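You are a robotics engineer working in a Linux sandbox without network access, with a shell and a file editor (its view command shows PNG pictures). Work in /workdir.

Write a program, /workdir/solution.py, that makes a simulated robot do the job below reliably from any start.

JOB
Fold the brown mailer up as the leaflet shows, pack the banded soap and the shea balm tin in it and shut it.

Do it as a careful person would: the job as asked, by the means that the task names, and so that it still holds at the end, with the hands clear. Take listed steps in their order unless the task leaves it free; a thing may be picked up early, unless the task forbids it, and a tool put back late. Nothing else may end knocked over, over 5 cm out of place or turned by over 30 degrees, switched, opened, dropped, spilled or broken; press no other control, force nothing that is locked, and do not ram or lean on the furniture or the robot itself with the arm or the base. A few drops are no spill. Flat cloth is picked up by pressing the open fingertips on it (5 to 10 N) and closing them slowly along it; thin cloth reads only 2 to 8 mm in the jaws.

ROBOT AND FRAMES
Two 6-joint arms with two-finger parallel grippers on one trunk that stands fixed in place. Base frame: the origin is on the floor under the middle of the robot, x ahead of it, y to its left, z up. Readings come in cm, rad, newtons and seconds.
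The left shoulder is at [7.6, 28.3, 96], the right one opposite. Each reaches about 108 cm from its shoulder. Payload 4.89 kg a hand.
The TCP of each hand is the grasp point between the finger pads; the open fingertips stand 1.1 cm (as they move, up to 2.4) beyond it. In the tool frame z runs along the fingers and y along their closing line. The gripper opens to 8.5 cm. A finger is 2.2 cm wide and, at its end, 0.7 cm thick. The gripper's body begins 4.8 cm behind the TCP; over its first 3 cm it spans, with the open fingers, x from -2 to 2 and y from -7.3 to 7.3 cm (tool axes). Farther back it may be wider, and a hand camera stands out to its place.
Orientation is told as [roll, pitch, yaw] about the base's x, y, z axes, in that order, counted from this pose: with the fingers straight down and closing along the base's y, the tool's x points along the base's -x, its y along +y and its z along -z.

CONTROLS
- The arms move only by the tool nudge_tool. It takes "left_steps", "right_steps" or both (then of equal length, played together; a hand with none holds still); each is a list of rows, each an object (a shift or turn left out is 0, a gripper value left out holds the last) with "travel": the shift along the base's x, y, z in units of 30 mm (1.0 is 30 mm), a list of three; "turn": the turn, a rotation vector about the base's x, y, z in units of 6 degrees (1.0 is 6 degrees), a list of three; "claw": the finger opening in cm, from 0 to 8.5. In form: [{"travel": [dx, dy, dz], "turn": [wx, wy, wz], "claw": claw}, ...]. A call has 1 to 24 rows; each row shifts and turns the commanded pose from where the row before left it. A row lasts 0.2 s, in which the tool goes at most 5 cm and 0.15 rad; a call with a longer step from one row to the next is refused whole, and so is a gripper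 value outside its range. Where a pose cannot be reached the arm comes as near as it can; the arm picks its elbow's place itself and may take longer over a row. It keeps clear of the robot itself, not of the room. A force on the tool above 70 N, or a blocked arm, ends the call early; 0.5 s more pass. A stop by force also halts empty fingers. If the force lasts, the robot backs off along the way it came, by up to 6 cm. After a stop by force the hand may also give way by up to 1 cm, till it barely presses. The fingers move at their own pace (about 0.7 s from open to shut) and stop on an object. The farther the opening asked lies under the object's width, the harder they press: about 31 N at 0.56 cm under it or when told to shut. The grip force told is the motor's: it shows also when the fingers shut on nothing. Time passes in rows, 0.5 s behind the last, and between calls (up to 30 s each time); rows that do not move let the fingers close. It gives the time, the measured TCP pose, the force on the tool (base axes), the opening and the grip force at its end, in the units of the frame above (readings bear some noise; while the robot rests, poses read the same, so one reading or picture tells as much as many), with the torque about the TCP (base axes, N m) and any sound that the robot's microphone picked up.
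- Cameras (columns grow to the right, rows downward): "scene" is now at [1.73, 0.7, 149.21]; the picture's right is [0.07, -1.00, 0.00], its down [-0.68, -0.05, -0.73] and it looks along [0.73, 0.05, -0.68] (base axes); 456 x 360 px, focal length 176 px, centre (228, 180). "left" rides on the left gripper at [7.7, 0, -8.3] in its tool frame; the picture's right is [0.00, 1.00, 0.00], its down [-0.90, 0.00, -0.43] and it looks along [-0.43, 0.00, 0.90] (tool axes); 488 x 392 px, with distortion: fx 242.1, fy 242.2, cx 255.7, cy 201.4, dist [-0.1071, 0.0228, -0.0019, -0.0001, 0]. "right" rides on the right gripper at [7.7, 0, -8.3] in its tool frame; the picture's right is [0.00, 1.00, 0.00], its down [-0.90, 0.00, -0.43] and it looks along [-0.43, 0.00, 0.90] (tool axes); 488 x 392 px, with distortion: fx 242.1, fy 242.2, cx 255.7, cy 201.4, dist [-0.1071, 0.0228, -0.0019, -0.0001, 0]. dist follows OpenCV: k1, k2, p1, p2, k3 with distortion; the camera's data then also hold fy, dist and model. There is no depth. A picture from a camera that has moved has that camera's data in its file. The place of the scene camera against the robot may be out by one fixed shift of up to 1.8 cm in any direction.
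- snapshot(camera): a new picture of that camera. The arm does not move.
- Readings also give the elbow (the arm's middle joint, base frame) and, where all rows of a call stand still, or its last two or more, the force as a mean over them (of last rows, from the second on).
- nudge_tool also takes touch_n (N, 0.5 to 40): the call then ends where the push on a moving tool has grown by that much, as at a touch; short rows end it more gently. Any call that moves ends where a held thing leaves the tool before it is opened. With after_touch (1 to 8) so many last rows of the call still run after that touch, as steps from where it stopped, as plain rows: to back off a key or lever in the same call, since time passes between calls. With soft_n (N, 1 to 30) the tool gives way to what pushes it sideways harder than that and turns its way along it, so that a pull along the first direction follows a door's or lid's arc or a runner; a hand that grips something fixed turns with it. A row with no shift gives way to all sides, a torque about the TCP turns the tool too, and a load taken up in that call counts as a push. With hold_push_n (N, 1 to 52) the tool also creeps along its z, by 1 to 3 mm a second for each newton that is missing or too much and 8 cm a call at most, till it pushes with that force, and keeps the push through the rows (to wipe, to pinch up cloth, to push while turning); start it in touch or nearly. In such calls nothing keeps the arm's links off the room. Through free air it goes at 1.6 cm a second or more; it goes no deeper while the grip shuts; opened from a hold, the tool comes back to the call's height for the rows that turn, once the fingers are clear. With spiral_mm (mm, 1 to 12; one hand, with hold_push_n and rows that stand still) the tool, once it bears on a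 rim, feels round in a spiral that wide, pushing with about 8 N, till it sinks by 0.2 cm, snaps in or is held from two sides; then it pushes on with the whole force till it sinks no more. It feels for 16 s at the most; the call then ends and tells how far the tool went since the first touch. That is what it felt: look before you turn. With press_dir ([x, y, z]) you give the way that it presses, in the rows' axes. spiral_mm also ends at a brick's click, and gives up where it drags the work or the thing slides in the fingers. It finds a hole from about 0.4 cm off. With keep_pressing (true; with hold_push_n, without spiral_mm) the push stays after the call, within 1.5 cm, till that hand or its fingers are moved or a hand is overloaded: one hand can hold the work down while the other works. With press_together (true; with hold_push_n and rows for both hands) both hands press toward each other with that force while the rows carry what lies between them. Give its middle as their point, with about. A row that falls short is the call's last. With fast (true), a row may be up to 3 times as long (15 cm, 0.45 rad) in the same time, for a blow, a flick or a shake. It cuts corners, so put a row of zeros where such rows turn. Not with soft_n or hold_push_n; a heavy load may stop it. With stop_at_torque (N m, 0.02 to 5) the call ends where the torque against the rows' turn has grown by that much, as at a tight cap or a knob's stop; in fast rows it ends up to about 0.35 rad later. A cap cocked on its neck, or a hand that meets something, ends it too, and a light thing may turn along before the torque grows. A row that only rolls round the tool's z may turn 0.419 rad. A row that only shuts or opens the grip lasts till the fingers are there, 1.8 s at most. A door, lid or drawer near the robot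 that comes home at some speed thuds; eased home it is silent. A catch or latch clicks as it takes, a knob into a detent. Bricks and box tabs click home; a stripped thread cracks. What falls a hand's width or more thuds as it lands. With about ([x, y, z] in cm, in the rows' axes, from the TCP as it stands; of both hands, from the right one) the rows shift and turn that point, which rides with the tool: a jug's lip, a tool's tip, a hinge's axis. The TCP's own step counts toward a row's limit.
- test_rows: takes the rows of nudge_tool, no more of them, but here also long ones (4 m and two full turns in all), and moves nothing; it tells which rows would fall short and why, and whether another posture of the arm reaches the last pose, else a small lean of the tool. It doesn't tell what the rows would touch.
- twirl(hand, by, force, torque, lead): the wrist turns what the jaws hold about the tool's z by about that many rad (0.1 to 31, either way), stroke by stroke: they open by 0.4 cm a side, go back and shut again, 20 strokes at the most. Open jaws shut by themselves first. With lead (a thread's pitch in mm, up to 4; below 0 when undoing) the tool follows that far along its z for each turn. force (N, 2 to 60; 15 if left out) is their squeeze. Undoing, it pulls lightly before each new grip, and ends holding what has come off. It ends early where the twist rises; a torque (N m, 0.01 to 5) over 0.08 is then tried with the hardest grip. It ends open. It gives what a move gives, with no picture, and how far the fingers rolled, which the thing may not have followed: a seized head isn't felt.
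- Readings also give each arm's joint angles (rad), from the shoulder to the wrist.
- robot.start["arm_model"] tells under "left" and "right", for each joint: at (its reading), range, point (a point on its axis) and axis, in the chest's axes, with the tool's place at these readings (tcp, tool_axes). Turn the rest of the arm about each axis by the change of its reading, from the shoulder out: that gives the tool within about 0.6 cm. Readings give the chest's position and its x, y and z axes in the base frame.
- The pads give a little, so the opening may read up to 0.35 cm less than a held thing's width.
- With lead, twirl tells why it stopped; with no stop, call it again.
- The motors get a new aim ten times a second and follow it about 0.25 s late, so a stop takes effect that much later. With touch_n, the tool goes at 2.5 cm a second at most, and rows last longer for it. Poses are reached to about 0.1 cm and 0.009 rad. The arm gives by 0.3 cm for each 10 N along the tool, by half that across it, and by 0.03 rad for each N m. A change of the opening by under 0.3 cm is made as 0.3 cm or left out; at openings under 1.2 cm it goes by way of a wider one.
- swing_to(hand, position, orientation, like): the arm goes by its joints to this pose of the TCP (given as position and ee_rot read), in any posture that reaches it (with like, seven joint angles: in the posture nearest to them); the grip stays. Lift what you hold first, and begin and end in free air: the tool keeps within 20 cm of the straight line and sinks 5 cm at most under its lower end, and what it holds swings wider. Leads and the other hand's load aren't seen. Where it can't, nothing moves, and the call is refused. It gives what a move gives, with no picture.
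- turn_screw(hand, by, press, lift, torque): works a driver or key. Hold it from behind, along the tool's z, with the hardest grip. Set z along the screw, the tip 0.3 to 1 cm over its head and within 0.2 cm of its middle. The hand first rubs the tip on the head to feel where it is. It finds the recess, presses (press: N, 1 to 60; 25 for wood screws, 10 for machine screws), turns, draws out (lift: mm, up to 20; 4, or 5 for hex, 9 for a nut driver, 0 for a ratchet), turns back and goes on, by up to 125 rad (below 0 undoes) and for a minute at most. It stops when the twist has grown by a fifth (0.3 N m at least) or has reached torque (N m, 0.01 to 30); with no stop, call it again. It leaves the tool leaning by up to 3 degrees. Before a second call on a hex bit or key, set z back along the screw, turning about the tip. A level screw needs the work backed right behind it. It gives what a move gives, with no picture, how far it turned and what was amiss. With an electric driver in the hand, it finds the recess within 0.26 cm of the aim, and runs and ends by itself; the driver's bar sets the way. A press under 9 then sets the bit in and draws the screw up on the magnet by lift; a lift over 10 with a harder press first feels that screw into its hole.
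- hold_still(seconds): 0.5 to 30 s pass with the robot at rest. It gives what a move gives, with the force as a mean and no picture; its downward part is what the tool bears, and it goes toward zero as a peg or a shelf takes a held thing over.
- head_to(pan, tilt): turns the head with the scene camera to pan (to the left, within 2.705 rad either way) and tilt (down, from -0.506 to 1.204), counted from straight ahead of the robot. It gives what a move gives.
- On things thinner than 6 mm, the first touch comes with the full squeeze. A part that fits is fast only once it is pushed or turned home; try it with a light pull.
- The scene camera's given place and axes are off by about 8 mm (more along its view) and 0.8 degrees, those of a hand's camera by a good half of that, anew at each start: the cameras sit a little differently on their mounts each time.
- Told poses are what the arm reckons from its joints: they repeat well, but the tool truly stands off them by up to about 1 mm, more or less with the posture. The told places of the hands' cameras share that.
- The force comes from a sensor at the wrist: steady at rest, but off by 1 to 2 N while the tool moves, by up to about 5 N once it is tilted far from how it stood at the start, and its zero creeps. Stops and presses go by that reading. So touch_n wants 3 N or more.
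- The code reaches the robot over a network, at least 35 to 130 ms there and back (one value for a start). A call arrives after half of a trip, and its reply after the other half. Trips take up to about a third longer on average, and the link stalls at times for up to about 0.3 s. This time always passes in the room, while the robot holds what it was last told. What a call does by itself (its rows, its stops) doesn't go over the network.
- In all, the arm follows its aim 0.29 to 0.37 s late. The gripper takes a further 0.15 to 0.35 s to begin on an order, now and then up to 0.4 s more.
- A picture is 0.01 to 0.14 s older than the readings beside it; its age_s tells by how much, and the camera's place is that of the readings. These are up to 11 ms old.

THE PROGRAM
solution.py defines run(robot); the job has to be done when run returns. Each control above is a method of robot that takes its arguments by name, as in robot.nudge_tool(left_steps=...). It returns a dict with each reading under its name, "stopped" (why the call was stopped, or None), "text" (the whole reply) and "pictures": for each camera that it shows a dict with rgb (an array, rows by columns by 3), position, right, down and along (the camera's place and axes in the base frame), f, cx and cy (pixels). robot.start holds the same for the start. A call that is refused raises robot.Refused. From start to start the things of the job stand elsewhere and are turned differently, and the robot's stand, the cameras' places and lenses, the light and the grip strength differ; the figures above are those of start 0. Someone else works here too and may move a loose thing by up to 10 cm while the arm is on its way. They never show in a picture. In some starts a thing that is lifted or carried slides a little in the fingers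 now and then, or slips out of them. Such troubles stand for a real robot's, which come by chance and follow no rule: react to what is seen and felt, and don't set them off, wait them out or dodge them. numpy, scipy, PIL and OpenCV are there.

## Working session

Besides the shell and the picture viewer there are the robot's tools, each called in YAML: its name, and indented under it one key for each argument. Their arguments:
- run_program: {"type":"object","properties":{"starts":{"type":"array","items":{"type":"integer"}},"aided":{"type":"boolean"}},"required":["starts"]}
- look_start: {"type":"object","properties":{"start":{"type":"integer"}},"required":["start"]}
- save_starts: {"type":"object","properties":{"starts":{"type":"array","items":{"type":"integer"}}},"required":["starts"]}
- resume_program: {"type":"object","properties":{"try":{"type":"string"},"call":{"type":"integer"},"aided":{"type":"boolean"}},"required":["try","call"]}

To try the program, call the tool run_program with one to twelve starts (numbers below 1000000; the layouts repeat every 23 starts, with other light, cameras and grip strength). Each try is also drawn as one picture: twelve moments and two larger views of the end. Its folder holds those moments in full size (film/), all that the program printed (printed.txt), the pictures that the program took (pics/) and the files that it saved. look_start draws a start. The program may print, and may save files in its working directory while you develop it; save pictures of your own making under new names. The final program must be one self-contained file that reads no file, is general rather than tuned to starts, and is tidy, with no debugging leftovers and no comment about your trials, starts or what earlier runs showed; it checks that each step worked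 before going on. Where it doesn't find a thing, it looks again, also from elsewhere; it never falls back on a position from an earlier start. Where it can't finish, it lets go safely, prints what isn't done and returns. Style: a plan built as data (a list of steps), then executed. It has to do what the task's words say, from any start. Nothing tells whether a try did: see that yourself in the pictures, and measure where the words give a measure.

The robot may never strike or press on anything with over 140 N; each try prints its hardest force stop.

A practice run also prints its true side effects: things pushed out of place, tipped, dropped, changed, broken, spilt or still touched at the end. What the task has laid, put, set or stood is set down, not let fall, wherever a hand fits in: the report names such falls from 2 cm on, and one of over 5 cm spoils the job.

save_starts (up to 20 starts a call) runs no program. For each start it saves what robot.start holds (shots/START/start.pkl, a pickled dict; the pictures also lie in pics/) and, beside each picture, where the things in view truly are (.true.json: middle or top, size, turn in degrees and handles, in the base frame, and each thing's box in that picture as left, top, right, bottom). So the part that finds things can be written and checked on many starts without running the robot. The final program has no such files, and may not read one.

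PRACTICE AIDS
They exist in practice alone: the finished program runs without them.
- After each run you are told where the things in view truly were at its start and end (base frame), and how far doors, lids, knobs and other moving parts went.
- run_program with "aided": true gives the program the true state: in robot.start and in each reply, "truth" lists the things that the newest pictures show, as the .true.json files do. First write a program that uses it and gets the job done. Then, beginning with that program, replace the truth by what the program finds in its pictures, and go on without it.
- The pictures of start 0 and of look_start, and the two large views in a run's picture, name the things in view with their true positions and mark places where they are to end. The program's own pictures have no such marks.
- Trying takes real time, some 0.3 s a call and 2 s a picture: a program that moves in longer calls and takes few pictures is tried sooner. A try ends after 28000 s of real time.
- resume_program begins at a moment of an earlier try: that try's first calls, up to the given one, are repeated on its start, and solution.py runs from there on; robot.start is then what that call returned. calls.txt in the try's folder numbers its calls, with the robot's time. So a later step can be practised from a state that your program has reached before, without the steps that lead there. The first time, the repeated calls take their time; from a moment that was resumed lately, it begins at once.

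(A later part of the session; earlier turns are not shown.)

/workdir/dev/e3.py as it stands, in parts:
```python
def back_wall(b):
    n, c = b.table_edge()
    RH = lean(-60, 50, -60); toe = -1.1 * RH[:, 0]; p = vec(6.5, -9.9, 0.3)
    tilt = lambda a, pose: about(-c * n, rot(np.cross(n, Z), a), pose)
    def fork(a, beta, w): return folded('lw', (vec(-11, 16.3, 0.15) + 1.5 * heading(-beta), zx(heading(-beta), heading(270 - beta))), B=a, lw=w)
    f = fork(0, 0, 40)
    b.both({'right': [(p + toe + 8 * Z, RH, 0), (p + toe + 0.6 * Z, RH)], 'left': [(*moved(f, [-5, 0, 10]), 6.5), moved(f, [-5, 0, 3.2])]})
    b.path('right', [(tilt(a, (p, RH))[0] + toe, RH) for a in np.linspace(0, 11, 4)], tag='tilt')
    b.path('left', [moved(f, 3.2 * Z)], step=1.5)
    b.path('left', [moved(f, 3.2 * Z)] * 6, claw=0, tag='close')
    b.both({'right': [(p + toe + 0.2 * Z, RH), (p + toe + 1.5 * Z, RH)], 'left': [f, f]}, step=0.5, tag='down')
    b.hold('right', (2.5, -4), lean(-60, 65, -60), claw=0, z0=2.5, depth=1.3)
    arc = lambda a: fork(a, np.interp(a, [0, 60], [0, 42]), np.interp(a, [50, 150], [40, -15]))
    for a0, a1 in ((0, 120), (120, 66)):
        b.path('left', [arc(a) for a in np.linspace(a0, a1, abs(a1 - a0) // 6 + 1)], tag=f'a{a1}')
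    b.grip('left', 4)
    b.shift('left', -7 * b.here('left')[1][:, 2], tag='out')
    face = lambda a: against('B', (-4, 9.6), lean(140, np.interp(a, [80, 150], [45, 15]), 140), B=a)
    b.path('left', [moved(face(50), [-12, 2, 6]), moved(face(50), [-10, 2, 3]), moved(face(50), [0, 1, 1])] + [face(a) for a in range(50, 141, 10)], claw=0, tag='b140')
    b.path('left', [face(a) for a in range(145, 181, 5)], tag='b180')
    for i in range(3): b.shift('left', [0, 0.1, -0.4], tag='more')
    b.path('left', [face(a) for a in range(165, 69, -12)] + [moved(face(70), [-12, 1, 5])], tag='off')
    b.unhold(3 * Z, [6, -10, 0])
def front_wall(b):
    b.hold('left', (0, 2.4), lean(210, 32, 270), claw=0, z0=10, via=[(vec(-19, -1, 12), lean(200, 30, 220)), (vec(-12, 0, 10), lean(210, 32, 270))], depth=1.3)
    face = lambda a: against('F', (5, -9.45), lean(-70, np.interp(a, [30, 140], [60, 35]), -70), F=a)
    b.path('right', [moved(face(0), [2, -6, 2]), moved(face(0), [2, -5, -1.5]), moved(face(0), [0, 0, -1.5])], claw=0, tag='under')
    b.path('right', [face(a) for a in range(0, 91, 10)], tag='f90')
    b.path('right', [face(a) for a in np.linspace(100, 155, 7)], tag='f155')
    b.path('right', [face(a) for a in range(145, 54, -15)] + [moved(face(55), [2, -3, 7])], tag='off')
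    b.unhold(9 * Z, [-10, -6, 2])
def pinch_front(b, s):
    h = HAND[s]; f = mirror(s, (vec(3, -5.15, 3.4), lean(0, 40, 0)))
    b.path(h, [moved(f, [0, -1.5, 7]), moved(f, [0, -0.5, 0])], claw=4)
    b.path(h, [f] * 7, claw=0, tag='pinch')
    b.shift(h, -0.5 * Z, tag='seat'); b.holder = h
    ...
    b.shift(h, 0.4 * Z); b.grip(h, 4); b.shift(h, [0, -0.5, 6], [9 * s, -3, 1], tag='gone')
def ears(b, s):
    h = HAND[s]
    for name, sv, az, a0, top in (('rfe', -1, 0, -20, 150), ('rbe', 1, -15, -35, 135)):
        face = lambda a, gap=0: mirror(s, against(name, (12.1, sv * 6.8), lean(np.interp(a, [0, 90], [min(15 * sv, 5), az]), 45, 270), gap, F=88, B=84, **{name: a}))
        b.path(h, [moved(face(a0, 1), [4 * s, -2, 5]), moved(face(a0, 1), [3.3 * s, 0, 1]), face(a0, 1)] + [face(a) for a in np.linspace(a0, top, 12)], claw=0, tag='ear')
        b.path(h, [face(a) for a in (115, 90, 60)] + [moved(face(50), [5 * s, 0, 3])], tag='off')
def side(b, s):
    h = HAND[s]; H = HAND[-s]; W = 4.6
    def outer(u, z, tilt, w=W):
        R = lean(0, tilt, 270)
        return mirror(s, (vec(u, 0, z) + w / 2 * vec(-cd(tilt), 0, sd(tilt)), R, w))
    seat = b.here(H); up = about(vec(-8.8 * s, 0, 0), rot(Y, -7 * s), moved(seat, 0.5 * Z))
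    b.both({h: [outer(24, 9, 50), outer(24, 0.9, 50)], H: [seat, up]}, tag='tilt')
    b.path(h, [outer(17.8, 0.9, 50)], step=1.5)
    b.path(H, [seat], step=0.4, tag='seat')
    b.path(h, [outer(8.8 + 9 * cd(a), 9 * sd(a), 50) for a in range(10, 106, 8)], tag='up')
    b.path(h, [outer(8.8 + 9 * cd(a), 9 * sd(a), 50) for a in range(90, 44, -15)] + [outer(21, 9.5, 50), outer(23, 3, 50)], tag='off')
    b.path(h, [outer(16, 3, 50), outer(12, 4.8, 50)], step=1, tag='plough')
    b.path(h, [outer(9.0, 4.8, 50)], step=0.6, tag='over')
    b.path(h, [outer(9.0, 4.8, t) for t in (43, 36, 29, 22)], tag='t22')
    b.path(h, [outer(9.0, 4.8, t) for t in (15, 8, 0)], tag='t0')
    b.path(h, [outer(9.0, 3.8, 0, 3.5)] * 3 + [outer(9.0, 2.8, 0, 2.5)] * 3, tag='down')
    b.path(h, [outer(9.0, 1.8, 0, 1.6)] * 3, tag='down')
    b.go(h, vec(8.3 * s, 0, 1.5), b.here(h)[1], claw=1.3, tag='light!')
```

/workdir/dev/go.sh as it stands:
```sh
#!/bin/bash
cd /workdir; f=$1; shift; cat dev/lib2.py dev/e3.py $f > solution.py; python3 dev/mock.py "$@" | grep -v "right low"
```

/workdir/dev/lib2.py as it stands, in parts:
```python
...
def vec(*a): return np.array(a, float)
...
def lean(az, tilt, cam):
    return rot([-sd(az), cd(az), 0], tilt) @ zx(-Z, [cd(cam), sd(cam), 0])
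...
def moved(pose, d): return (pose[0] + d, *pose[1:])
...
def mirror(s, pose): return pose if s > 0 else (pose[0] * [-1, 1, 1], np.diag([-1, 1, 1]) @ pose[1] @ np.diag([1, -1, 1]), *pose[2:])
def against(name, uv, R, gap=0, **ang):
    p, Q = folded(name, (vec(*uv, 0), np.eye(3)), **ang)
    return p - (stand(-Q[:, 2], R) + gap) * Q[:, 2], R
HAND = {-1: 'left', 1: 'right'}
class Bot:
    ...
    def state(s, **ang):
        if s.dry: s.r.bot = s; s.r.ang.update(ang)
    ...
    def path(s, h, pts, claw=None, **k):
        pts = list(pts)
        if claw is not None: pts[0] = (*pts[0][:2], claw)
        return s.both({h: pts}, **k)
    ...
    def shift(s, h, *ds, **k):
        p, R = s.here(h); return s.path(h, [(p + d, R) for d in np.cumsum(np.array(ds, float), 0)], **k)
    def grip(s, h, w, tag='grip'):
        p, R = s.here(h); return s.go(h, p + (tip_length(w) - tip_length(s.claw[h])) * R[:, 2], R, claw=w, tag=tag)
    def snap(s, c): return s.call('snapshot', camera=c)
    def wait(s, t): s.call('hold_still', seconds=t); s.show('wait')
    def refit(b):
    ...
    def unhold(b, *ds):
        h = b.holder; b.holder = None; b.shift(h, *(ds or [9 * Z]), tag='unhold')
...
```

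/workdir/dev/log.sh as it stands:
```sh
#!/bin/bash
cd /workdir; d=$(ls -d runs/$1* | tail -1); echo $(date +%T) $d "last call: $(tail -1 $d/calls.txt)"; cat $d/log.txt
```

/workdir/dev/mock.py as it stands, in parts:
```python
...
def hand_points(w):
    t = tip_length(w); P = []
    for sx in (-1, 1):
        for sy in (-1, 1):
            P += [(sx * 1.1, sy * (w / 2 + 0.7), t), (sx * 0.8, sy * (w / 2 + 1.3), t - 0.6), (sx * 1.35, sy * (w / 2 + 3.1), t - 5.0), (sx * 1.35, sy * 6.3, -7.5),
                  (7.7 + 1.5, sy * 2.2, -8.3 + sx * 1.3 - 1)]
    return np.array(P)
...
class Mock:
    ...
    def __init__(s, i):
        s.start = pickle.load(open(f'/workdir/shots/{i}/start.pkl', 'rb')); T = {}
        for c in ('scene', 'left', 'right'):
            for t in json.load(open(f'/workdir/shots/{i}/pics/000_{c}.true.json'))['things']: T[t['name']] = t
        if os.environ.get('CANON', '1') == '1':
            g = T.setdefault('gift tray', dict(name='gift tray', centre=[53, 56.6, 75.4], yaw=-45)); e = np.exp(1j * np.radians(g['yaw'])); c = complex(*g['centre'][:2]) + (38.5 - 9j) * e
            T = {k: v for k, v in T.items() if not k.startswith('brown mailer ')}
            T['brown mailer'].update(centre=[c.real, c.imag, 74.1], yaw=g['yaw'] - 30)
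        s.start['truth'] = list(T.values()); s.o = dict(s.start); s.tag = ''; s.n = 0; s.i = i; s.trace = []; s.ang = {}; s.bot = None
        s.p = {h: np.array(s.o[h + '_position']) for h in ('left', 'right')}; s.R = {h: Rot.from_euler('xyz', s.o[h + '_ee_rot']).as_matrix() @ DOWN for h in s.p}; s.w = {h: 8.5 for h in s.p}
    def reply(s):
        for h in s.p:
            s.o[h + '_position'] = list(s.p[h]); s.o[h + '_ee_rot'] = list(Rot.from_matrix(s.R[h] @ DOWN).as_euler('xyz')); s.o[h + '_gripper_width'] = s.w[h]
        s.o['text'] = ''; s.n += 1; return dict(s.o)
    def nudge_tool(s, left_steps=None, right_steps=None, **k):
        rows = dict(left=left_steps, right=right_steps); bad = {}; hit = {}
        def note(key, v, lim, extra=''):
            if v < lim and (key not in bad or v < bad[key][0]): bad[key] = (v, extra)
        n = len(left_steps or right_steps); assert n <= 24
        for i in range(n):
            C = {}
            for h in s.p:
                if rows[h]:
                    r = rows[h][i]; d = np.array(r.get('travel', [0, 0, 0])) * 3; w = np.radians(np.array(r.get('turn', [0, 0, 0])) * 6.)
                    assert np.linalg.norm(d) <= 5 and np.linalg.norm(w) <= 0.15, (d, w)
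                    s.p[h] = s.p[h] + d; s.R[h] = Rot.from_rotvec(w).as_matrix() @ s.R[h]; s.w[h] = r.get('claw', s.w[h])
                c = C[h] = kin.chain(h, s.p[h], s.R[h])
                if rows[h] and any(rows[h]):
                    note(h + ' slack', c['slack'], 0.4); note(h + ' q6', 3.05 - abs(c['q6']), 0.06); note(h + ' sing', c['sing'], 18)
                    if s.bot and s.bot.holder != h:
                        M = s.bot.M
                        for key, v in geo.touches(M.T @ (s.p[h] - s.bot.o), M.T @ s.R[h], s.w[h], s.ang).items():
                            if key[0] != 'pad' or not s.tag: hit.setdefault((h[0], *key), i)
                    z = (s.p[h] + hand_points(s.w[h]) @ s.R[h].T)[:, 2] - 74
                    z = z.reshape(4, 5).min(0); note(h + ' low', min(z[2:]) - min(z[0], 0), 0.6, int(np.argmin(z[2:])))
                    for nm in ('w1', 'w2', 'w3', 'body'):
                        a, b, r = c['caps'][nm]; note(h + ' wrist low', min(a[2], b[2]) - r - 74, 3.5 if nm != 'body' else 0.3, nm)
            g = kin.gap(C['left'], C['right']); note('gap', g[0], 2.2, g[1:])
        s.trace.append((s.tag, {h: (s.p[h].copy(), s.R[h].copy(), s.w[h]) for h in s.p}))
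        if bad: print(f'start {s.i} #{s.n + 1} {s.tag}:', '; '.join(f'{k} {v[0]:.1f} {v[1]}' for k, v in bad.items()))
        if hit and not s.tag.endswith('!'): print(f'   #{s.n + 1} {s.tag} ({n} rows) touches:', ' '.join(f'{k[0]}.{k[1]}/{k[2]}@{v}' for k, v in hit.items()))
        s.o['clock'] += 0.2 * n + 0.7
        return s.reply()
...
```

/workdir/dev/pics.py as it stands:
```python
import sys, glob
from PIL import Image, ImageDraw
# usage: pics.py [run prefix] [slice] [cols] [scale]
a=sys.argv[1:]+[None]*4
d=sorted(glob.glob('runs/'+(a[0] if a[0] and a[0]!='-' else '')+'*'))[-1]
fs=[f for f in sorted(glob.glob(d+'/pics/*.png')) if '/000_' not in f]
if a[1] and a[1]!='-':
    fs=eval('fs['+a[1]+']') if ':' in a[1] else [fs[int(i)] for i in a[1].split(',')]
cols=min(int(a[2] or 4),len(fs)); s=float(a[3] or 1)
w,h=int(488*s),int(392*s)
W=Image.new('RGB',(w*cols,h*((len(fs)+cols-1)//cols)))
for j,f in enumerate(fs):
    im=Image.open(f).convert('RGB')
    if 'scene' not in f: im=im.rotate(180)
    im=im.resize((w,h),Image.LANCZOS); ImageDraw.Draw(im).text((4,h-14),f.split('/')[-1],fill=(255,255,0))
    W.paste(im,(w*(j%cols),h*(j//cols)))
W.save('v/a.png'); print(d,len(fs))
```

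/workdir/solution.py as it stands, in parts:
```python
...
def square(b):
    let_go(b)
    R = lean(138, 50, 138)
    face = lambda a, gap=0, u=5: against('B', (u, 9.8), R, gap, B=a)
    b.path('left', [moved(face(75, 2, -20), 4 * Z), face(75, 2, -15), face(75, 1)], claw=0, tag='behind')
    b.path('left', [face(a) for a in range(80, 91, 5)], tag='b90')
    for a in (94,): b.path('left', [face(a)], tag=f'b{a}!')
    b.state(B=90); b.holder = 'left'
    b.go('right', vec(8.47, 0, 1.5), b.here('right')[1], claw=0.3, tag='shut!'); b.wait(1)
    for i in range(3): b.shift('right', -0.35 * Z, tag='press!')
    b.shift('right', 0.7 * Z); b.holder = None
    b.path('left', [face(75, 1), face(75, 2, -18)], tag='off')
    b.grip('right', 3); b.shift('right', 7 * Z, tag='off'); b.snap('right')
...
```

resume_program:
  try: "025_start8"
  call: 35
  aided: true

```text
start 8: the program ran to its end; ended at 165 s after 37 calls; force stops 0; side effects: soap mailer right side is still touched; soap mailer right inner is still touched; picture: runs/032_start8/film.png
truly, at the start (base frame, cm): brown mailer middle [74.2, 25.9, 74.1], turned -27.0 degrees; banded soap middle [93.9, -1.0, 75.0], turned -136.0 degrees; brown mailer inside top [74.4, 26.2, 74.3], turned -27.0 degrees; shea balm tin middle [102.0, 15.3, 74.9], turned -10.0 degrees; brown mailer left back ear middle [68.2, 37.8, 74.1], turned to 0.0 degrees (shut 90.0, open 0.0); brown mailer left inner wall middle [58.0, 34.0, 74.1], turned to -0.0 degrees (shut 90.0, open 0.0); gift tray middle [53.0, 56.6, 75.4], turned -45.0 degrees; brown mailer left lid wing middle [72.6, 44.6, 74.1], turned to 0.0 degrees (shut 90.0, open 0.0); brown mailer left wall top middle [60.8, 32.6, 74.1], turned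 to -0.0 degrees (shut 90.0, open 0.0); brown mailer left outer wall middle [63.7, 31.2, 74.1], turned to -0.0 degrees (shut 90.0, open 0.0); brown mailer back wall middle [77.8, 33.1, 74.1], turned to -0.0 degrees (shut 90.0, open 0.0); brown mailer left front ear middle [61.1, 23.6, 74.1], turned to -0.0 degrees (shut 90.0, open 0.0); brown mailer lid middle [81.4, 40.1, 74.1], turned to -0.0 degrees (shut 90.0, open 0.0); brown mailer tuck flap middle [84.8, 46.8, 74.1], turned to -0.0 degrees (shut 90.0, open 0.0); brown mailer front wall middle [70.6, 18.7, 74.1], turned to 0.0 degrees (shut 90.0, open 0.0); brown mailer right lid wing middle [90.2, 35.7, 74.1], turned to 0.0 degrees (shut 90.0, open 0.0)
truly, at the end (base frame, cm): brown mailer middle [68.0, 20.2, 79.4], turned -72.0 degrees; banded soap middle [93.9, -1.0, 75.0], turned -136.0 degrees; brown mailer right inner wall middle [72.1, 14.5, 83.3], turned to 103.3 degrees (shut 90.0, open 0.0); brown mailer right wall top middle [73.8, 13.4, 85.2], turned to 47.2 degrees (shut 90.0, open 0.0); brown mailer right outer wall middle [72.2, 12.5, 82.7], turned to 88.3 degrees (shut 90.0, open 0.0); brown mailer right front ear middle [69.6, 12.2, 84.5], turned to 89.2 degrees (shut 90.0, open 0.0); brown mailer right back ear middle [74.9, 13.5, 80.9], turned to 89.0 degrees (shut 90.0, open 0.0); brown mailer front wall middle [65.2, 19.8, 84.8], turned to 84.7 degrees (shut 90.0, open 0.0); brown mailer back wall middle [74.0, 22.0, 78.6], turned to 79.8 degrees (shut 90.0, open 0.0); brown mailer right lid wing middle [82.4, 15.0, 84.8], turned to 0.3 degrees (shut 90.0, open 0.0); brown mailer left lid wing middle [76.4, 33.5, 83.1], turned to 7.5 degrees (shut 90.0, open 0.0); brown mailer left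 back ear middle [71.6, 32.0, 76.7], turned to -29.3 degrees (shut 90.0, open 0.0); brown mailer lid middle [79.5, 24.3, 83.8], turned to -5.2 degrees (shut 90.0, open 0.0); brown mailer left inner wall middle [62.7, 37.4, 77.8], turned to 0.3 degrees (shut 90.0, open 0.0); brown mailer left wall top middle [63.6, 34.4, 78.0], turned to 0.6 degrees (shut 90.0, open 0.0); brown mailer left outer wall middle [64.5, 31.4, 78.3], turned to 0.8 degrees (shut 90.0, open 0.0)
truly, parts that move: brown mailer left back ear turns from 90 (shut) to 0 (open) degrees: 0 at the start, -34.1 to 0 on the way, -29.3 at the end; brown mailer left inner wall turns from 90 (shut) to 0 (open) degrees: -0 at the start, -0 to 0.3 on the way, 0.3 at the end; brown mailer left lid wing turns from 90 (shut) to 0 (open) degrees: 0 at the start, 0 to 7.5 on the way, 7.5 at the end; brown mailer left wall top turns from 90 (shut) to 0 (open) degrees: -0 at the start, -0 to 0.7 on the way, 0.6 at the end; brown mailer left outer wall turns from 90 (shut) to 0 (open) degrees: -0 at the start, -0 to 5.5 on the way, 0.8 at the end; brown mailer back wall turns from 90 (shut) to 0 (open) degrees: -0 at the start, -0 to 84.5 on the way, 79.8 at the end; brown mailer left front ear turns from 90 (shut) to 0 (open) degrees: -0 at the start, -18.9 to -0 on the way, -18.8 at the end; brown mailer lid turns from 90 (shut) to 0 (open) degrees: -0 at the start, -6.1 to 0.5 on the way, -5.2 at the end
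```

```bash
cd /workdir; dev/log.sh
```

```text
10:05:28 runs/032_start8 last call: 72 165.2 s snapshot
#2 101s pinch: l(-2.90 -5.21 3.45) F(-0.4 1.1 1.4) w0.28 F=89 B=81 L=-6 lfe=-19 rfe=-19 lbe=-34 rbe=-34 
#3 102s seat: l(-2.89 -5.19 3.40) F(-0.0 -1.5 14.0) w0.28 
#4 103s pull!: l(-2.91 -9.56 3.42) F(0.3 2.9 13.4) w0.28 MOVED(-0.1 -4.4 0.2 y0 t0) 
#5 108s ear: r(6.08 -2.26 1.92) F(0.7 0.2 -0.4) H15 MOVED(-0.1 0.1 0.2 y0 t0) rfe=150 
#6 110s off: r(16.74 -3.18 4.88) F(-1.5 -0.5 -0.5) H14 MOVED(-0.1 0.1 0.2 y0 t0) rfe=76 
#7 114s ear: r(6.77 2.06 2.09) F(-0.1 0.2 -0.3) H15 MOVED(-0.3 0.1 0.2 y2 t0) B=84 rbe=125 
#8 117s off: r(16.79 3.49 4.98) F(-1.3 -0.5 -1.1) H14 MOVED(-0.3 0.1 0.2 y0 t0) B=82 rbe=62 
#9 120s tilt: r(22.55 0.12 2.57) F(-0.7 -0.9 0.1) w4.6 l(-3.38 -5.17 4.12) F(-1.1 1.8 1.3) w0.28 MOVED(-0.2 0.1 1.3 y0 t6) lo=6 lbe=-33 
#11 123s seat: l(-2.95 -5.11 3.38) F(-2.3 0.1 15.1) w0.28 lo=1 ro=10 rt=5 ri=5 
#12 126s up: r(6.16 0.02 10.67) F(2.5 -0.6 -0.4) w4.65 H15 MOVED(-0.1 0.1 0.2 y0 t1) F=90 B=74 ro=90 rt=13 ri=9 rfe=90 rbe=90 
#13 128s off: r(21.50 0.03 4.78) F(-0.7 -0.5 -0.5) w4.6 H15 MOVED(-0.1 0.1 0.2 y0 t1) ro=41 rt=2 ri=1 rfe=86 rbe=68 
#14 131s plough: r(10.49 -0.02 6.62) F(0.4 -0.3 -0.5) w4.6 H15 MOVED(-0.1 0.1 0.2 y0 t1) ro=90 rt=4 rfe=90 rbe=89 
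#15 133s over: r(7.57 0.06 6.75) F(2.0 0.1 1.1) w4.76 H14 MOVED(-0.1 0.1 0.2 y0 t1) ro=90 rt=30 ri=12 rbe=91 
#16 134s t22: r(6.80 0.11 5.87) F(1.8 -0.9 2.4) w4.81 H14 MOVED(-0.1 0.1 0.2 y0 t1) rt=61 ri=14 rbe=95 
#17 136s t0: r(6.70 0.11 5.10) F(5.3 -2.6 5.4) w4.88 H12 MOVED(-0.2 0.2 0.2 y0 t1) B=75 rt=66 ri=30 rbe=97 
#18 138s down: r(7.58 0.09 3.73) F(-0.6 -2.6 15.0) w3.2 H12 MOVED(-0.2 0.2 0.2 y0 t0) rt=61 ri=103 rbe=91 
  (left the tool)
#20 140s down: r(8.01 0.04 2.04) F(-5.0 -0.5 4.1) w1.84 H16 MOVED(-0.1 0.1 0.2 y0 t0) B=76 ro=90 rt=52 ri=114 rbe=89 
#21 142s light!: r(8.25 0.03 1.89) F(0.2 -2.0 8.1) w1.29 H13 MOVED(-0.1 0.1 0.2 y0 t0) ri=122 
#23 144s grip: l(-3.03 -5.07 3.52) F(-0.8 0.7 1.9) w4.0 MOVED(-0.1 0.1 0.2 y0 t0) F=87 B=78 
#24 146s gone: l(-12.10 -8.64 10.42) F(-1.0 1.2 1.1) w4.0 MOVED(-0.1 0.1 0.1 y0 t0) 
#25 150s behind: l(4.90 8.68 3.98) F(-0.8 0.5 1.1) B=79 T=-1 rt=54 ri=120 lbe=-31 
#26 152s b90: l(4.87 6.42 4.86) F(-2.1 4.1 1.0) MOVED(-0.1 -0.8 0.6 y6 t4) L=-2 rt=55 
#27 152s b94!: l(4.87 6.07 4.91) F(-2.4 4.2 1.1) MOVED(-0.1 -1.0 0.6 y6 t5) L=-4 
#28 154s shut!: r(8.38 -0.02 1.60) F(-0.5 -6.2 2.1) w0.99 H0 MOVED(-0.1 -0.7 0.6 y2 t5) L=0 rt=59 
#29 156s wait: l(4.90 6.04 4.89) F(0.2 4.0 0.9) r(8.39 -0.04 1.61) F(-1.3 -4.8 2.4) w0.99 MOVED(-0.1 -0.7 0.6 y2 t5) 
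#30 157s press!: r(8.42 -0.07 1.56) F(-0.5 -5.3 6.8) w0.99 H-0 MOVED(-0.1 -0.7 0.7 y2 t5) rt=60 
#31 158s press!: r(8.39 -0.03 1.46) F(0.3 -6.0 11.3) w0.99 H-1 MOVED(-0.1 -0.7 0.7 y2 t5) B=80 ri=119 
#32 158s press!: r(8.39 -0.02 1.41) F(0.8 -7.9 16.6) w0.99 H-2 MOVED(-0.1 -0.7 0.7 y2 t5) 
#34 162s off: l(-18.00 9.61 3.70) F(-0.9 0.7 0.4) MOVED(-0.1 -0.3 0.6 y0 t4) L=-5 
#35 164s grip: r(8.45 0.04 1.51) F(-0.2 -0.9 0.0) w3.04 MOVED(0.9 -0.4 0.1 y0 t0) F=85 rt=50 ri=105 
#36 165s off: r(8.49 0.05 8.21) F(0.2 -0.3 -1.2) w3.04 MOVED(1.2 -1.8 5.4 y2 t35) ro=88 rt=47 ri=103 lbe=-29 
end MOVED(1.2 -1.8 5.4 y2 t35) F=85 B=80 L=-5 ro=88 rt=47 ri=103 rfe=89 lbe=-29 rbe=89 lw=8  real 88 s
```

```bash
cd /workdir
python3 - <<'E'
s=open('dev/e3.py').read()
s=s.replace("((0, 120), (120, 66))","((0, 135), (135, 75))")
a=s.index("    face = lambda a: against('B', (-4, 9.6)"); e=s.index("    b.unhold(3 * Z, [6")
s=s[:a]+"""    face = lambda a: against('B', (-4, 9.9), lean(np.interp(a, [60, 90], [115, 140]), np.interp(a, [60, 80, 150], [50, 45, 15]), 140), B=a)
    b.state(B=60, lw=10)
    b.path('left', [moved(face(60), [-13, 4, 6]), moved(face(60), [-10, 7, 2]), moved(face(60), [0, 6, 1])], claw=0, tag='behind')
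    b.path('left', [face(a) for a in range(60, 141, 10)], tag='b140!')
    b.path('left', [face(a) for a in range(145, 181, 5)], tag='b180!')
    for i in range(4): b.shift('left', [0, 0, -0.4], tag='more!')
    b.path('left', [face(a) for a in range(177, 80, -12)] + [moved(face(80), [-12, 3, 5])], tag='off!')
    b.state(B=90, L=-15, lbe=-45, rbe=-45)
"""+s[e:]
a=s.index("def ears"); e=s.index("def side")
s=s[:a]+'''def ears(b, s):
    h = HAND[s]
    for name, sv, az, a0, top in (('rfe', -1, 0, -10, 160), ('rbe', 1, -25, -48, 165)):
        face = lambda a, gap=0: mirror(s, against(name, (12.1, sv * 6.6), lean(np.interp(a, [0, 90], [min(15 * sv, 5), az]), 45, 270), gap, F=90, B=90, **{name: a}))
        b.path(h, [moved(face(a0, 1), [4 * s, -2, 5]), moved(face(a0, 1), [3.3 * s, 0, 1]), face(a0, 1)] + [face(a) for a in np.linspace(a0, top, 14)], claw=0, tag='ear')
        b.path(h, [face(a) for a in (140, 115, 90, 60)] + [moved(face(60), [5 * s, 0, 3])], tag='off')
'''+s[e:]
s=s.replace("""claw=1.3, tag='light!')""","""claw=0.3, tag='shut!')
    b.wait(1)
    b.grip(h, 3); b.shift(h, 7 * Z, [8 * s, -3, 3], tag='off'); b.snap(h)""").replace("vec(8.3 * s","vec(8.47 * s")
open('dev/e3.py','w').write(s)
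E
cat > dev/e4.py <<'E'
def main(b):
    b.refit(); back_wall(b); b.refit(); front_wall(b); b.state(F=70); b.refit(); pinch_front(b, 1); b.state(F=90); ears(b, -1); side(b, -1)
E
dev/go.sh dev/e4.py 8
```

```text
   #30 pinch (7 rows) touches: r.link/F@0
   #31 seat (1 rows) touches: r.link/F@0
   #37  (5 rows) touches: l.pad/li@3
dry 8 done 51 calls 105 s
```

resume_program:
  try: "016_start8"
  call: 6
  aided: true

```text
start 8: the program ran to its end; ended at 52 s after 12 calls; force stops 0; side effects: soap mailer is still touched; picture: runs/033_start8/film.png
truly, at the start (base frame, cm): brown mailer middle [74.2, 25.9, 74.1], turned -27.0 degrees; banded soap middle [93.9, -1.0, 75.0], turned -136.0 degrees; brown mailer inside top [74.4, 26.2, 74.3], turned -27.0 degrees; shea balm tin middle [102.0, 15.3, 74.9], turned -10.0 degrees; brown mailer left back ear middle [68.2, 37.8, 74.1], turned to 0.0 degrees (shut 90.0, open 0.0); brown mailer left inner wall middle [58.0, 34.0, 74.1], turned to -0.0 degrees (shut 90.0, open 0.0); gift tray middle [53.0, 56.6, 75.4], turned -45.0 degrees; brown mailer left lid wing middle [72.6, 44.6, 74.1], turned to 0.0 degrees (shut 90.0, open 0.0); brown mailer left wall top middle [60.8, 32.6, 74.1], turned to -0.0 degrees (shut 90.0, open 0.0); brown mailer left outer wall middle [63.7, 31.2, 74.1], turned to -0.0 degrees (shut 90.0, open 0.0); brown mailer back wall middle [77.8, 33.1, 74.1], turned to -0.0 degrees (shut 90.0, open 0.0); brown mailer left front ear middle [61.1, 23.6, 74.1], turned to -0.0 degrees (shut 90.0, open 0.0); brown mailer lid middle [81.4, 40.1, 74.1], turned to -0.0 degrees (shut 90.0, open 0.0); brown mailer tuck flap middle [84.8, 46.8, 74.1], turned to -0.0 degrees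 (shut 90.0, open 0.0); brown mailer front wall middle [70.6, 18.7, 74.1], turned to 0.0 degrees (shut 90.0, open 0.0); brown mailer right lid wing middle [90.2, 35.7, 74.1], turned to 0.0 degrees (shut 90.0, open 0.0)
truly, at the end (base frame, cm): brown mailer middle [73.3, 23.3, 74.1], turned -77.0 degrees; banded soap middle [93.9, -1.0, 75.0], turned -136.0 degrees; brown mailer inside top [73.7, 23.4, 74.3], turned -77.0 degrees; shea balm tin middle [102.0, 15.3, 74.9], turned -10.0 degrees; brown mailer front wall middle [65.5, 21.5, 74.2], turned to 1.3 degrees (shut 90.0, open 0.0); brown mailer right front ear middle [68.1, 11.0, 74.2], turned to 0.6 degrees (shut 90.0, open 0.0); brown mailer left lid wing middle [80.7, 35.1, 83.9], turned to 7.5 degrees (shut 90.0, open 0.0); brown mailer right outer wall middle [76.0, 11.9, 74.2], turned to 0.1 degrees (shut 90.0, open 0.0); brown mailer back wall middle [79.7, 24.8, 76.7], turned to 62.1 degrees (shut 90.0, open 0.0); brown mailer right wall top middle [76.7, 8.7, 74.2], turned to 0.7 degrees (shut 90.0, open 0.0); brown mailer left back ear middle [77.1, 35.2, 76.6], turned to -0.1 degrees (shut 90.0, open 0.0); brown mailer right back ear middle [82.0, 14.3, 76.6], turned to 0.3 degrees (shut 90.0, open 0.0); brown mailer left front ear middle [63.2, 32.0, 74.2], turned to 0.1 degrees (shut 90.0, open 0.0); brown mailer right inner wall middle [77.4, 5.6, 74.2], turned to 0.5 degrees (shut 90.0, open 0.0); brown mailer left outer wall middle [70.6, 34.7, 74.2], turned to 0.3 degrees (shut 90.0, open 0.0); brown mailer left inner wall middle [69.2, 41.0, 74.2], turned to -0.0 degrees (shut 90.0, open 0.0)
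truly, parts that move: brown mailer left back ear turns from 90 (shut) to 0 (open) degrees: 0 at the start, -0.1 to 0 on the way, -0.1 at the end; brown mailer left inner wall turns from 90 (shut) to 0 (open) degrees: -0 at the start, -0 to -0 on the way, -0 at the end; brown mailer left lid wing turns from 90 (shut) to 0 (open) degrees: 0 at the start, -6.3 to 39.8 on the way, 7.5 at the end; brown mailer left wall top turns from 90 (shut) to 0 (open) degrees: -0 at the start, -0 to -0 on the way, -0 at the end; brown mailer left outer wall turns from 90 (shut) to 0 (open) degrees: -0 at the start, -0 to 0.3 on the way, 0.3 at the end; brown mailer back wall turns from 90 (shut) to 0 (open) degrees: -0 at the start, -2.9 to 130.9 on the way, 62.1 at the end; brown mailer left front ear turns from 90 (shut) to 0 (open) degrees: -0 at the start, -0 to 0.1 on the way, 0.1 at the end; brown mailer lid turns from 90 (shut) to 0 (open) degrees: -0 at the start, -1.6 to 5.1 on the way, 0.9 at the end
```

```bash
cd /workdir; dev/log.sh
```

```text
10:08:16 runs/033_start8 last call: 18 51.6 s nudge_tool
#2 29s tilt: r(6.20 -9.35 0.76) F(-1.9 0.5 4.8) MOVED(0.1 -0.2 2.2 y1 t11) F=-2 
#4 32s close: l(-9.05 16.28 4.49) F(-0.5 1.3 1.3) w0.28 MOVED(-0.0 -0.2 1.9 y1 t8) F=-5 B=-3 L=-2 ro=2 lw=33 
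#5 35s down: r(6.11 -9.32 2.41) F(-2.5 0.9 -0.1) l(-9.11 16.30 1.29) F(-1.1 1.1 1.5) w0.28 MOVED(0.1 -0.2 0.2 y1 t0) F=-1 B=-0 L=1 ro=1 lw=40 
#7 37s hold: r(2.47 -3.95 1.22) F(-1.8 -1.4 25.3) MOVED(0.1 -0.1 0.1 y1 t0) 
#8 42s a135: l(-9.58 -2.34 8.25) F(5.8 -12.3 21.8) w0.32 H24 F=1 B=131 L=5 lw=-6 
#9 45s a75: l(-9.43 6.98 10.97) F(3.9 5.5 16.9) w0.28 H24 B=76 L=-1 lw=26 
#10 47s grip: l(-9.52 6.97 11.01) F(-1.2 1.6 1.4) w4.0 H25 B=73 L=1 lw=8 
#11 49s out: l(-14.39 5.85 15.31) F(-1.4 1.1 1.8) w4.0 H26 B=62 lw=8 
#12 52s behind: l(-16.43 11.62 10.17) F(-0.2 0.5 0.5) H26  left hand out of reach, approached as far as the arm can: row 9 (row 9: joint 3 at its end (1 is at the shoulder); short by 0.6 cm and 0.052 rad)
TROUBLE stopped
end F=1 B=62 lw=8  real 37 s
```

```bash
cd /workdir; sed -i 's/ | grep -v "right low"//' dev/go.sh; python3 - <<'E'
s=open('dev/mock.py').read()
s=s.replace("if rows[h] and any(rows[h]):","if rows[h] and any(np.abs(r.get('travel', [0])).max() + np.abs(r.get('turn', [0])).max() > 1e-6 or 'claw' in r for r in rows[h]):")
open('dev/mock.py','w').write(s)
s=open('dev/e3.py').read()
s=s.replace("lean(np.interp(a, [60, 90], [115, 140]), np.interp(a, [60, 80, 150], [50, 45, 15]), 140)","lean(140, np.interp(a, [80, 150], [45, 15]), 140)")
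s=s.replace("[moved(face(60), [-13, 4, 6]), moved(face(60), [-10, 7, 2]), moved(face(60), [0, 6, 1])]","[moved(face(60), [-13, 2, 6]), moved(face(60), [-11, 4, 1]), moved(face(60), [0, 3, 0])]")
s=s.replace("    face = lambda a: against('B', (-4, 9.9)","def overbend(b):\n    face = lambda a: against('B', (-4, 9.9)")
open('dev/e3.py','w').write(s)
E
cat > dev/e4.py <<'E'
def main(b):
    b.refit(); back_wall(b); overbend(b); b.refit(); front_wall(b); b.state(F=70); b.refit(); pinch_front(b, 1); b.state(F=90); ears(b, -1); side(b, -1)
E
dev/go.sh dev/e4.py 8
```

```text
start 8 #2 tilt: right low 0.5 2
start 8 #5 down: right low 0.5 2
start 8 #6 : right low -2.2 2; right wrist low -0.9 w2
start 8 #7 hold: right low -3.0 2; right wrist low -2.7 w2
   #12 behind (15 rows) touches: l.link/lw@14
start 8 #20 unhold: right low -1.0 2; right wrist low 0.3 w2
start 8 #23 under: right low -1.8 2; right wrist low -2.7 w2
start 8 #24 f90: right low -1.8 2; right wrist low -1.2 w2
   #29 pinch (7 rows) touches: r.link/F@0
   #30 seat (1 rows) touches: r.link/F@0
   #36  (5 rows) touches: l.pad/li@3
dry 8 done 50 calls 104 s
```

```bash
cd /workdir; python3 - <<'E'
s=open('dev/mock.py').read()
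s=s.replace("        s.start['truth'] =","        g = T.get('gift tray', dict(centre=[53, 56.6, 75.4], yaw=-45)); a = np.radians(g['yaw']); s.tn = np.array([-np.sin(a), np.cos(a), 0]); s.tc = s.tn @ g['centre'] - 18\n        s.start['truth'] =")
s=s.replace("z = (s.p[h] + hand_points(s.w[h]) @ s.R[h].T)[:, 2] - 74","z = s.above(s.p[h] + hand_points(s.w[h]) @ s.R[h].T)")
s=s.replace("min(a[2], b[2]) - r - 74","s.above(np.linspace(a, b, 5)).min() - r")
s=s.replace("    def reply(s):","    def above(s, P):\n        d = np.c_[P[:, 2] - 74, s.tc - P @ s.tn]; return np.linalg.norm(np.maximum(d, 0), axis=1) + np.minimum(d.max(1), 0)\n    def reply(s):")
open('dev/mock.py','w').write(s)
E
dev/go.sh dev/e4.py 8
```

```text
   #12 behind (15 rows) touches: l.link/lw@14
   #29 pinch (7 rows) touches: r.link/F@0
   #30 seat (1 rows) touches: r.link/F@0
   #36  (5 rows) touches: l.pad/li@3
dry 8 done 50 calls 104 s
```

resume_program:
  try: "016_start8"
  call: 6
  aided: true

```text
start 8: the program ran to its end; ended at 135 s after 50 calls; force stops 0; side effects: soap mailer front is still touched; picture: runs/034_start8/film.png
truly, at the start (base frame, cm): brown mailer middle [74.2, 25.9, 74.1], turned -27.0 degrees; banded soap middle [93.9, -1.0, 75.0], turned -136.0 degrees; brown mailer inside top [74.4, 26.2, 74.3], turned -27.0 degrees; shea balm tin middle [102.0, 15.3, 74.9], turned -10.0 degrees; brown mailer left back ear middle [68.2, 37.8, 74.1], turned to 0.0 degrees (shut 90.0, open 0.0); brown mailer left inner wall middle [58.0, 34.0, 74.1], turned to -0.0 degrees (shut 90.0, open 0.0); gift tray middle [53.0, 56.6, 75.4], turned -45.0 degrees; brown mailer left lid wing middle [72.6, 44.6, 74.1], turned to 0.0 degrees (shut 90.0, open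 0.0); brown mailer left wall top middle [60.8, 32.6, 74.1], turned to -0.0 degrees (shut 90.0, open 0.0); brown mailer left outer wall middle [63.7, 31.2, 74.1], turned to -0.0 degrees (shut 90.0, open 0.0); brown mailer back wall middle [77.8, 33.1, 74.1], turned to -0.0 degrees (shut 90.0, open 0.0); brown mailer left front ear middle [61.1, 23.6, 74.1], turned to -0.0 degrees (shut 90.0, open 0.0); brown mailer lid middle [81.4, 40.1, 74.1], turned to -0.0 degrees (shut 90.0, open 0.0); brown mailer tuck flap middle [84.8, 46.8, 74.1], turned to -0.0 degrees (shut 90.0, open 0.0); brown mailer front wall middle [70.6, 18.7, 74.1], turned to 0.0 degrees (shut 90.0, open 0.0); brown mailer right lid wing middle [90.2, 35.7, 74.1], turned to 0.0 degrees (shut 90.0, open 0.0)
truly, at the end (base frame, cm): brown mailer middle [73.6, 23.1, 74.1], turned -76.0 degrees; brown mailer inside top [74.0, 23.2, 74.3], turned -76.0 degrees; shea balm tin middle [102.0, 15.3, 74.9], turned -10.0 degrees; brown mailer front wall middle [68.6, 21.8, 77.0], turned to 89.2 degrees (shut 90.0, open 0.0); brown mailer right front ear middle [71.0, 11.4, 76.9], turned to -4.5 degrees (shut 90.0, open 0.0); brown mailer right outer wall middle [76.5, 11.7, 74.2], turned to 0.7 degrees (shut 90.0, open 0.0); brown mailer left inner wall middle [69.8, 38.3, 77.7], turned to 0.5 degrees (shut 90.0, open 0.0); brown mailer back wall middle [78.7, 24.4, 77.1], turned to 88.0 degrees (shut 90.0, open 0.0); brown mailer left lid wing middle [77.0, 34.1, 84.9], turned to 7.4 degrees (shut 90.0, open 0.0); brown mailer right wall top middle [77.3, 8.6, 74.2], turned to 1.0 degrees (shut 90.0, open 0.0); brown mailer left front ear middle [68.5, 31.0, 76.9], turned to 80.8 degrees (shut 90.0,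 open 0.0); brown mailer lid middle [79.6, 24.6, 84.9], turned to -8.1 degrees (shut 90.0, open 0.0); brown mailer right back ear middle [82.6, 14.9, 76.9], turned to -42.1 degrees (shut 90.0, open 0.0); brown mailer left wall top middle [70.0, 37.4, 74.7], turned to 70.8 degrees (shut 90.0, open 0.0); brown mailer right lid wing middle [82.0, 15.1, 84.9], turned to 0.2 degrees (shut 90.0, open 0.0); brown mailer left outer wall middle [70.7, 34.5, 74.3], turned to 2.3 degrees (shut 90.0, open 0.0)
truly, parts that move: brown mailer left back ear turns from 90 (shut) to 0 (open) degrees: 0 at the start, -78.8 to 0 on the way, -43 at the end; brown mailer left inner wall turns from 90 (shut) to 0 (open) degrees: -0 at the start, -0 to 0.5 on the way, 0.5 at the end; brown mailer left lid wing turns from 90 (shut) to 0 (open) degrees: 0 at the start, -6.5 to 39.8 on the way, 7.4 at the end; brown mailer left wall top turns from 90 (shut) to 0 (open) degrees: -0 at the start, -0 to 70.8 on the way, 70.8 at the end; brown mailer left outer wall turns from 90 (shut) to 0 (open) degrees: -0 at the start, -0 to 2.3 on the way, 2.3 at the end; brown mailer back wall turns from 90 (shut) to 0 (open) degrees: -0 at the start, -2.9 to 162.3 on the way, 88 at the end; brown mailer left front ear turns from 90 (shut) to 0 (open) degrees: -0 at the start, -0 to 80.8 on the way, 80.8 at the end; brown mailer lid turns from 90 (shut) to 0 (open) degrees: -0 at the start, -23.4 to 5.3 on the way, -8.1 at the end
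```

```bash
cd /workdir; dev/log.sh | tail -n +10
```

```text
#12 53s behind: l(-3.93 11.95 3.29) F(-0.8 0.1 0.8) H25 
#13 55s b140!: l(-3.95 2.10 3.74) F(-1.1 3.3 3.5) H25 B=136 lbe=-2 rbe=-2 
#14 57s b180!: l(-3.98 0.77 1.79) F(-1.0 1.4 27.7) H23 B=160 L=-21 T=-2 lbe=-75 rbe=-75 
#15 58s more!: l(-3.98 0.77 1.72) F(-1.7 -1.4 36.3) H23 L=-22 lbe=-78 rbe=-78 
#16 59s more!: l(-3.98 0.75 1.67) F(-1.6 -2.9 42.5) H22 B=162 
#17 60s more!: l(-3.95 0.74 1.65) F(-3.0 -6.7 54.6) H22 L=-23 
#18 61s more!: l(-3.95 0.74 1.63) F(-2.7 -8.6 63.0) H22 
#19 64s off!: l(-15.99 10.37 9.37) F(-1.2 0.2 0.4) H25 B=92 L=-8 T=-1 lbe=-42 rbe=-42 
#20 66s unhold: r(8.50 -13.94 2.87) F(-3.3 0.7 0.1) 
#22 73s hold: l(-0.16 2.39 0.61) F(-1.1 -2.0 20.3) 
#23 75s under: r(5.10 -9.64 -2.56) F(0.3 -6.0 0.4) H20 
#24 78s f90: r(4.96 -6.35 4.43) F(-2.3 -2.5 -2.3) H20 F=86 B=91 
#25 80s f155: r(4.99 -1.65 2.85) F(0.5 -9.6 10.5) H19 F=143 rfe=-16 
#26 83s off: r(6.97 -11.66 9.86) F(-2.5 0.5 -0.3) H19 F=72 rfe=-4 
#27 85s unhold: l(-10.08 -3.58 10.71) F(-0.5 1.0 1.2) 
#29 90s pinch: r(3.03 -5.17 3.56) F(-1.4 -0.5 2.4) w0.28 F=90 B=88 
#30 91s seat: r(3.02 -5.17 3.55) F(-1.6 -3.0 12.2) w0.28 
#31 96s ear: l(-5.63 -2.64 1.62) F(-2.0 2.0 1.3) H12 MOVED(0.2 0.1 0.2 y-0 t0) 
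#32 98s off: l(-16.27 -2.55 4.55) F(-0.1 1.2 1.6) H12 MOVED(0.2 0.1 0.2 y-0 t0) 
#33 104s ear: l(-5.44 3.10 1.56) F(-1.2 1.7 2.0) H11 MOVED(0.2 0.1 0.1 y-0 t0) 
#34 107s off: l(-16.31 2.73 4.52) F(-1.0 1.3 2.3) H12 MOVED(0.2 0.1 0.1 y-0 t0) 
#35 108s tilt: l(-22.53 0.10 2.62) F(-0.3 -0.1 6.8) w4.55 r(3.51 -5.22 4.17) F(-1.6 0.6 2.0) w0.32 MOVED(0.3 -0.1 1.2 y-0 t5) ro=4 
#37 112s seat: r(3.05 -5.14 3.53) F(-0.3 -2.2 10.7) w0.28 MOVED(0.2 0.1 0.1 y-0 t0) ro=1 rt=1 
#38 115s up: l(-6.11 -0.00 10.69) F(-1.1 1.2 1.5) w4.6 H9 MOVED(0.2 0.2 0.1 y-0 t0) F=89 
#39 118s off: l(-21.54 -0.04 4.76) F(-1.2 0.9 2.2) w4.6 H10 MOVED(0.2 0.2 0.1 y-0 t0) 
#40 120s plough: l(-10.54 -0.01 6.65) F(-3.3 1.3 1.5) w4.6 H10 MOVED(0.2 0.2 0.1 y-0 t0) 
#41 122s over: l(-7.61 0.04 6.66) F(-2.8 1.6 2.8) w4.6 H11 MOVED(0.2 0.2 0.1 y-0 t0) 
#42 124s t22: l(-6.94 -0.03 5.71) F(-2.0 0.3 1.6) w4.6 H10 MOVED(0.2 0.2 0.1 y-0 t0) 
#43 125s t0: l(-6.74 0.08 4.86) F(-0.2 -0.0 0.3) w4.6 H10 MOVED(0.2 0.2 0.1 y-0 t0) 
#44 127s down: l(-7.80 -0.00 2.85) F(-0.5 0.3 0.5) w2.48 H10 MOVED(0.2 0.2 0.2 y-0 t0) 
#45 128s down: l(-8.24 0.05 1.83) F(0.2 -0.0 0.6) w1.61 H10 MOVED(0.2 0.2 0.1 y-0 t0) 
#46 129s shut!: l(-8.44 0.01 1.55) F(-0.0 -0.1 0.2) w0.39 H11 MOVED(0.2 0.2 0.1 y-0 t0) 
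#47 131s wait: l(-8.44 0.01 1.55) F(-0.0 -0.2 -0.1) w0.39 r(3.08 -5.08 3.53) F(-0.9 0.2 10.5) w0.32 MOVED(0.2 0.2 0.2 y-0 t0) 
#48 132s grip: l(-8.45 0.02 1.52) F(-0.0 -0.1 0.7) w2.99 H11 MOVED(0.2 0.2 0.1 y-0 t0) 
#49 135s off: l(-16.42 -2.99 11.51) F(-0.1 -0.5 0.4) w2.99 H10 MOVED(0.2 0.2 0.1 y-0 t0) 
end MOVED(0.2 0.2 0.2 y-0 t0) F=89 B=88 L=-8 lo=2 lt=71 rt=1 lfe=81 rfe=-4 rbe=-42 lw=7  real 211 s
```

View /workdir/runs/034_start8/film.png

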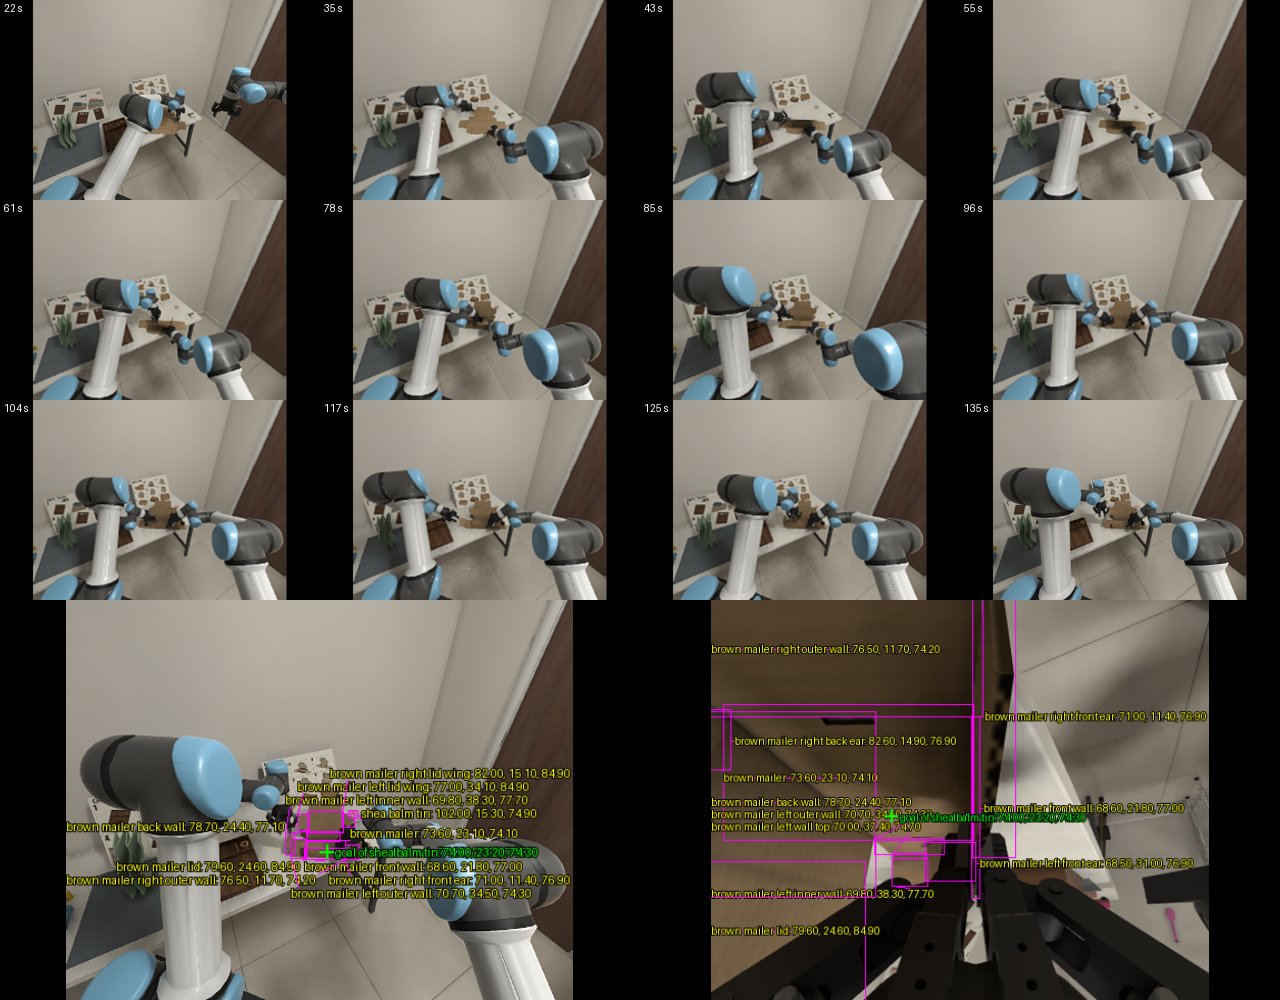

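```bash
cd /workdir; python3 dev/pics.py - -1: 1; grep -n "" runs/034*/calls.txt | sed -n 34,42p
```

```text
runs/034_start8 1
34:34 88.0 s nudge_tool
35:35 90.1 s nudge_tool
36:36 90.9 s nudge_tool
37:37 95.6 s nudge_tool
38:38 98.2 s nudge_tool
39:39 103.9 s nudge_tool
40:40 106.6 s nudge_tool
41:41 108.4 s nudge_tool
42:42 110.9 s nudge_tool
```

View /workdir/v/a.png

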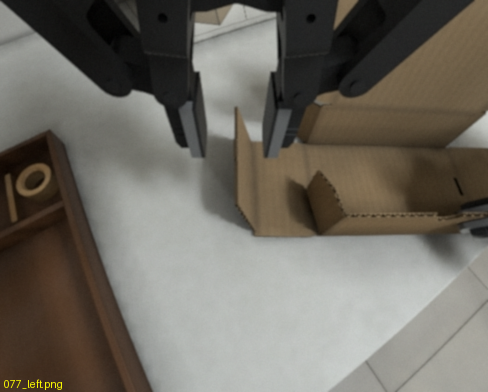

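```bash
cd /workdir
python3 - <<'E'
s=open('dev/e3.py').read()
s=s.replace("('rfe', -1, 0, -10, 160), ('rbe', 1, -25, -48, 165)","('rfe', -1, 0, -10, 160), ('rbe', 1, -25, -48, 155)")
s=s.replace("claw=0, tag='ear')\n","claw=0, tag='ear'); b.wait(5 if sv < 0 else 20)\n").replace("[5 * s, 0, 3])], tag='off')","[5 * s, 0, 3])], tag='off'); b.snap(h); b.wait(3)")
open('dev/e3.py','w').write(s)
E
cat > dev/e4.py <<'E'
def main(b):
    b.refit(); b.claw['right'] = 0; b.shift('right', -0.2 * Z); b.holder = 'right'; ears(b, -1); side(b, -1)
E
cat dev/lib2.py dev/e3.py dev/e4.py > solution.py
```

```text
(no output)
```

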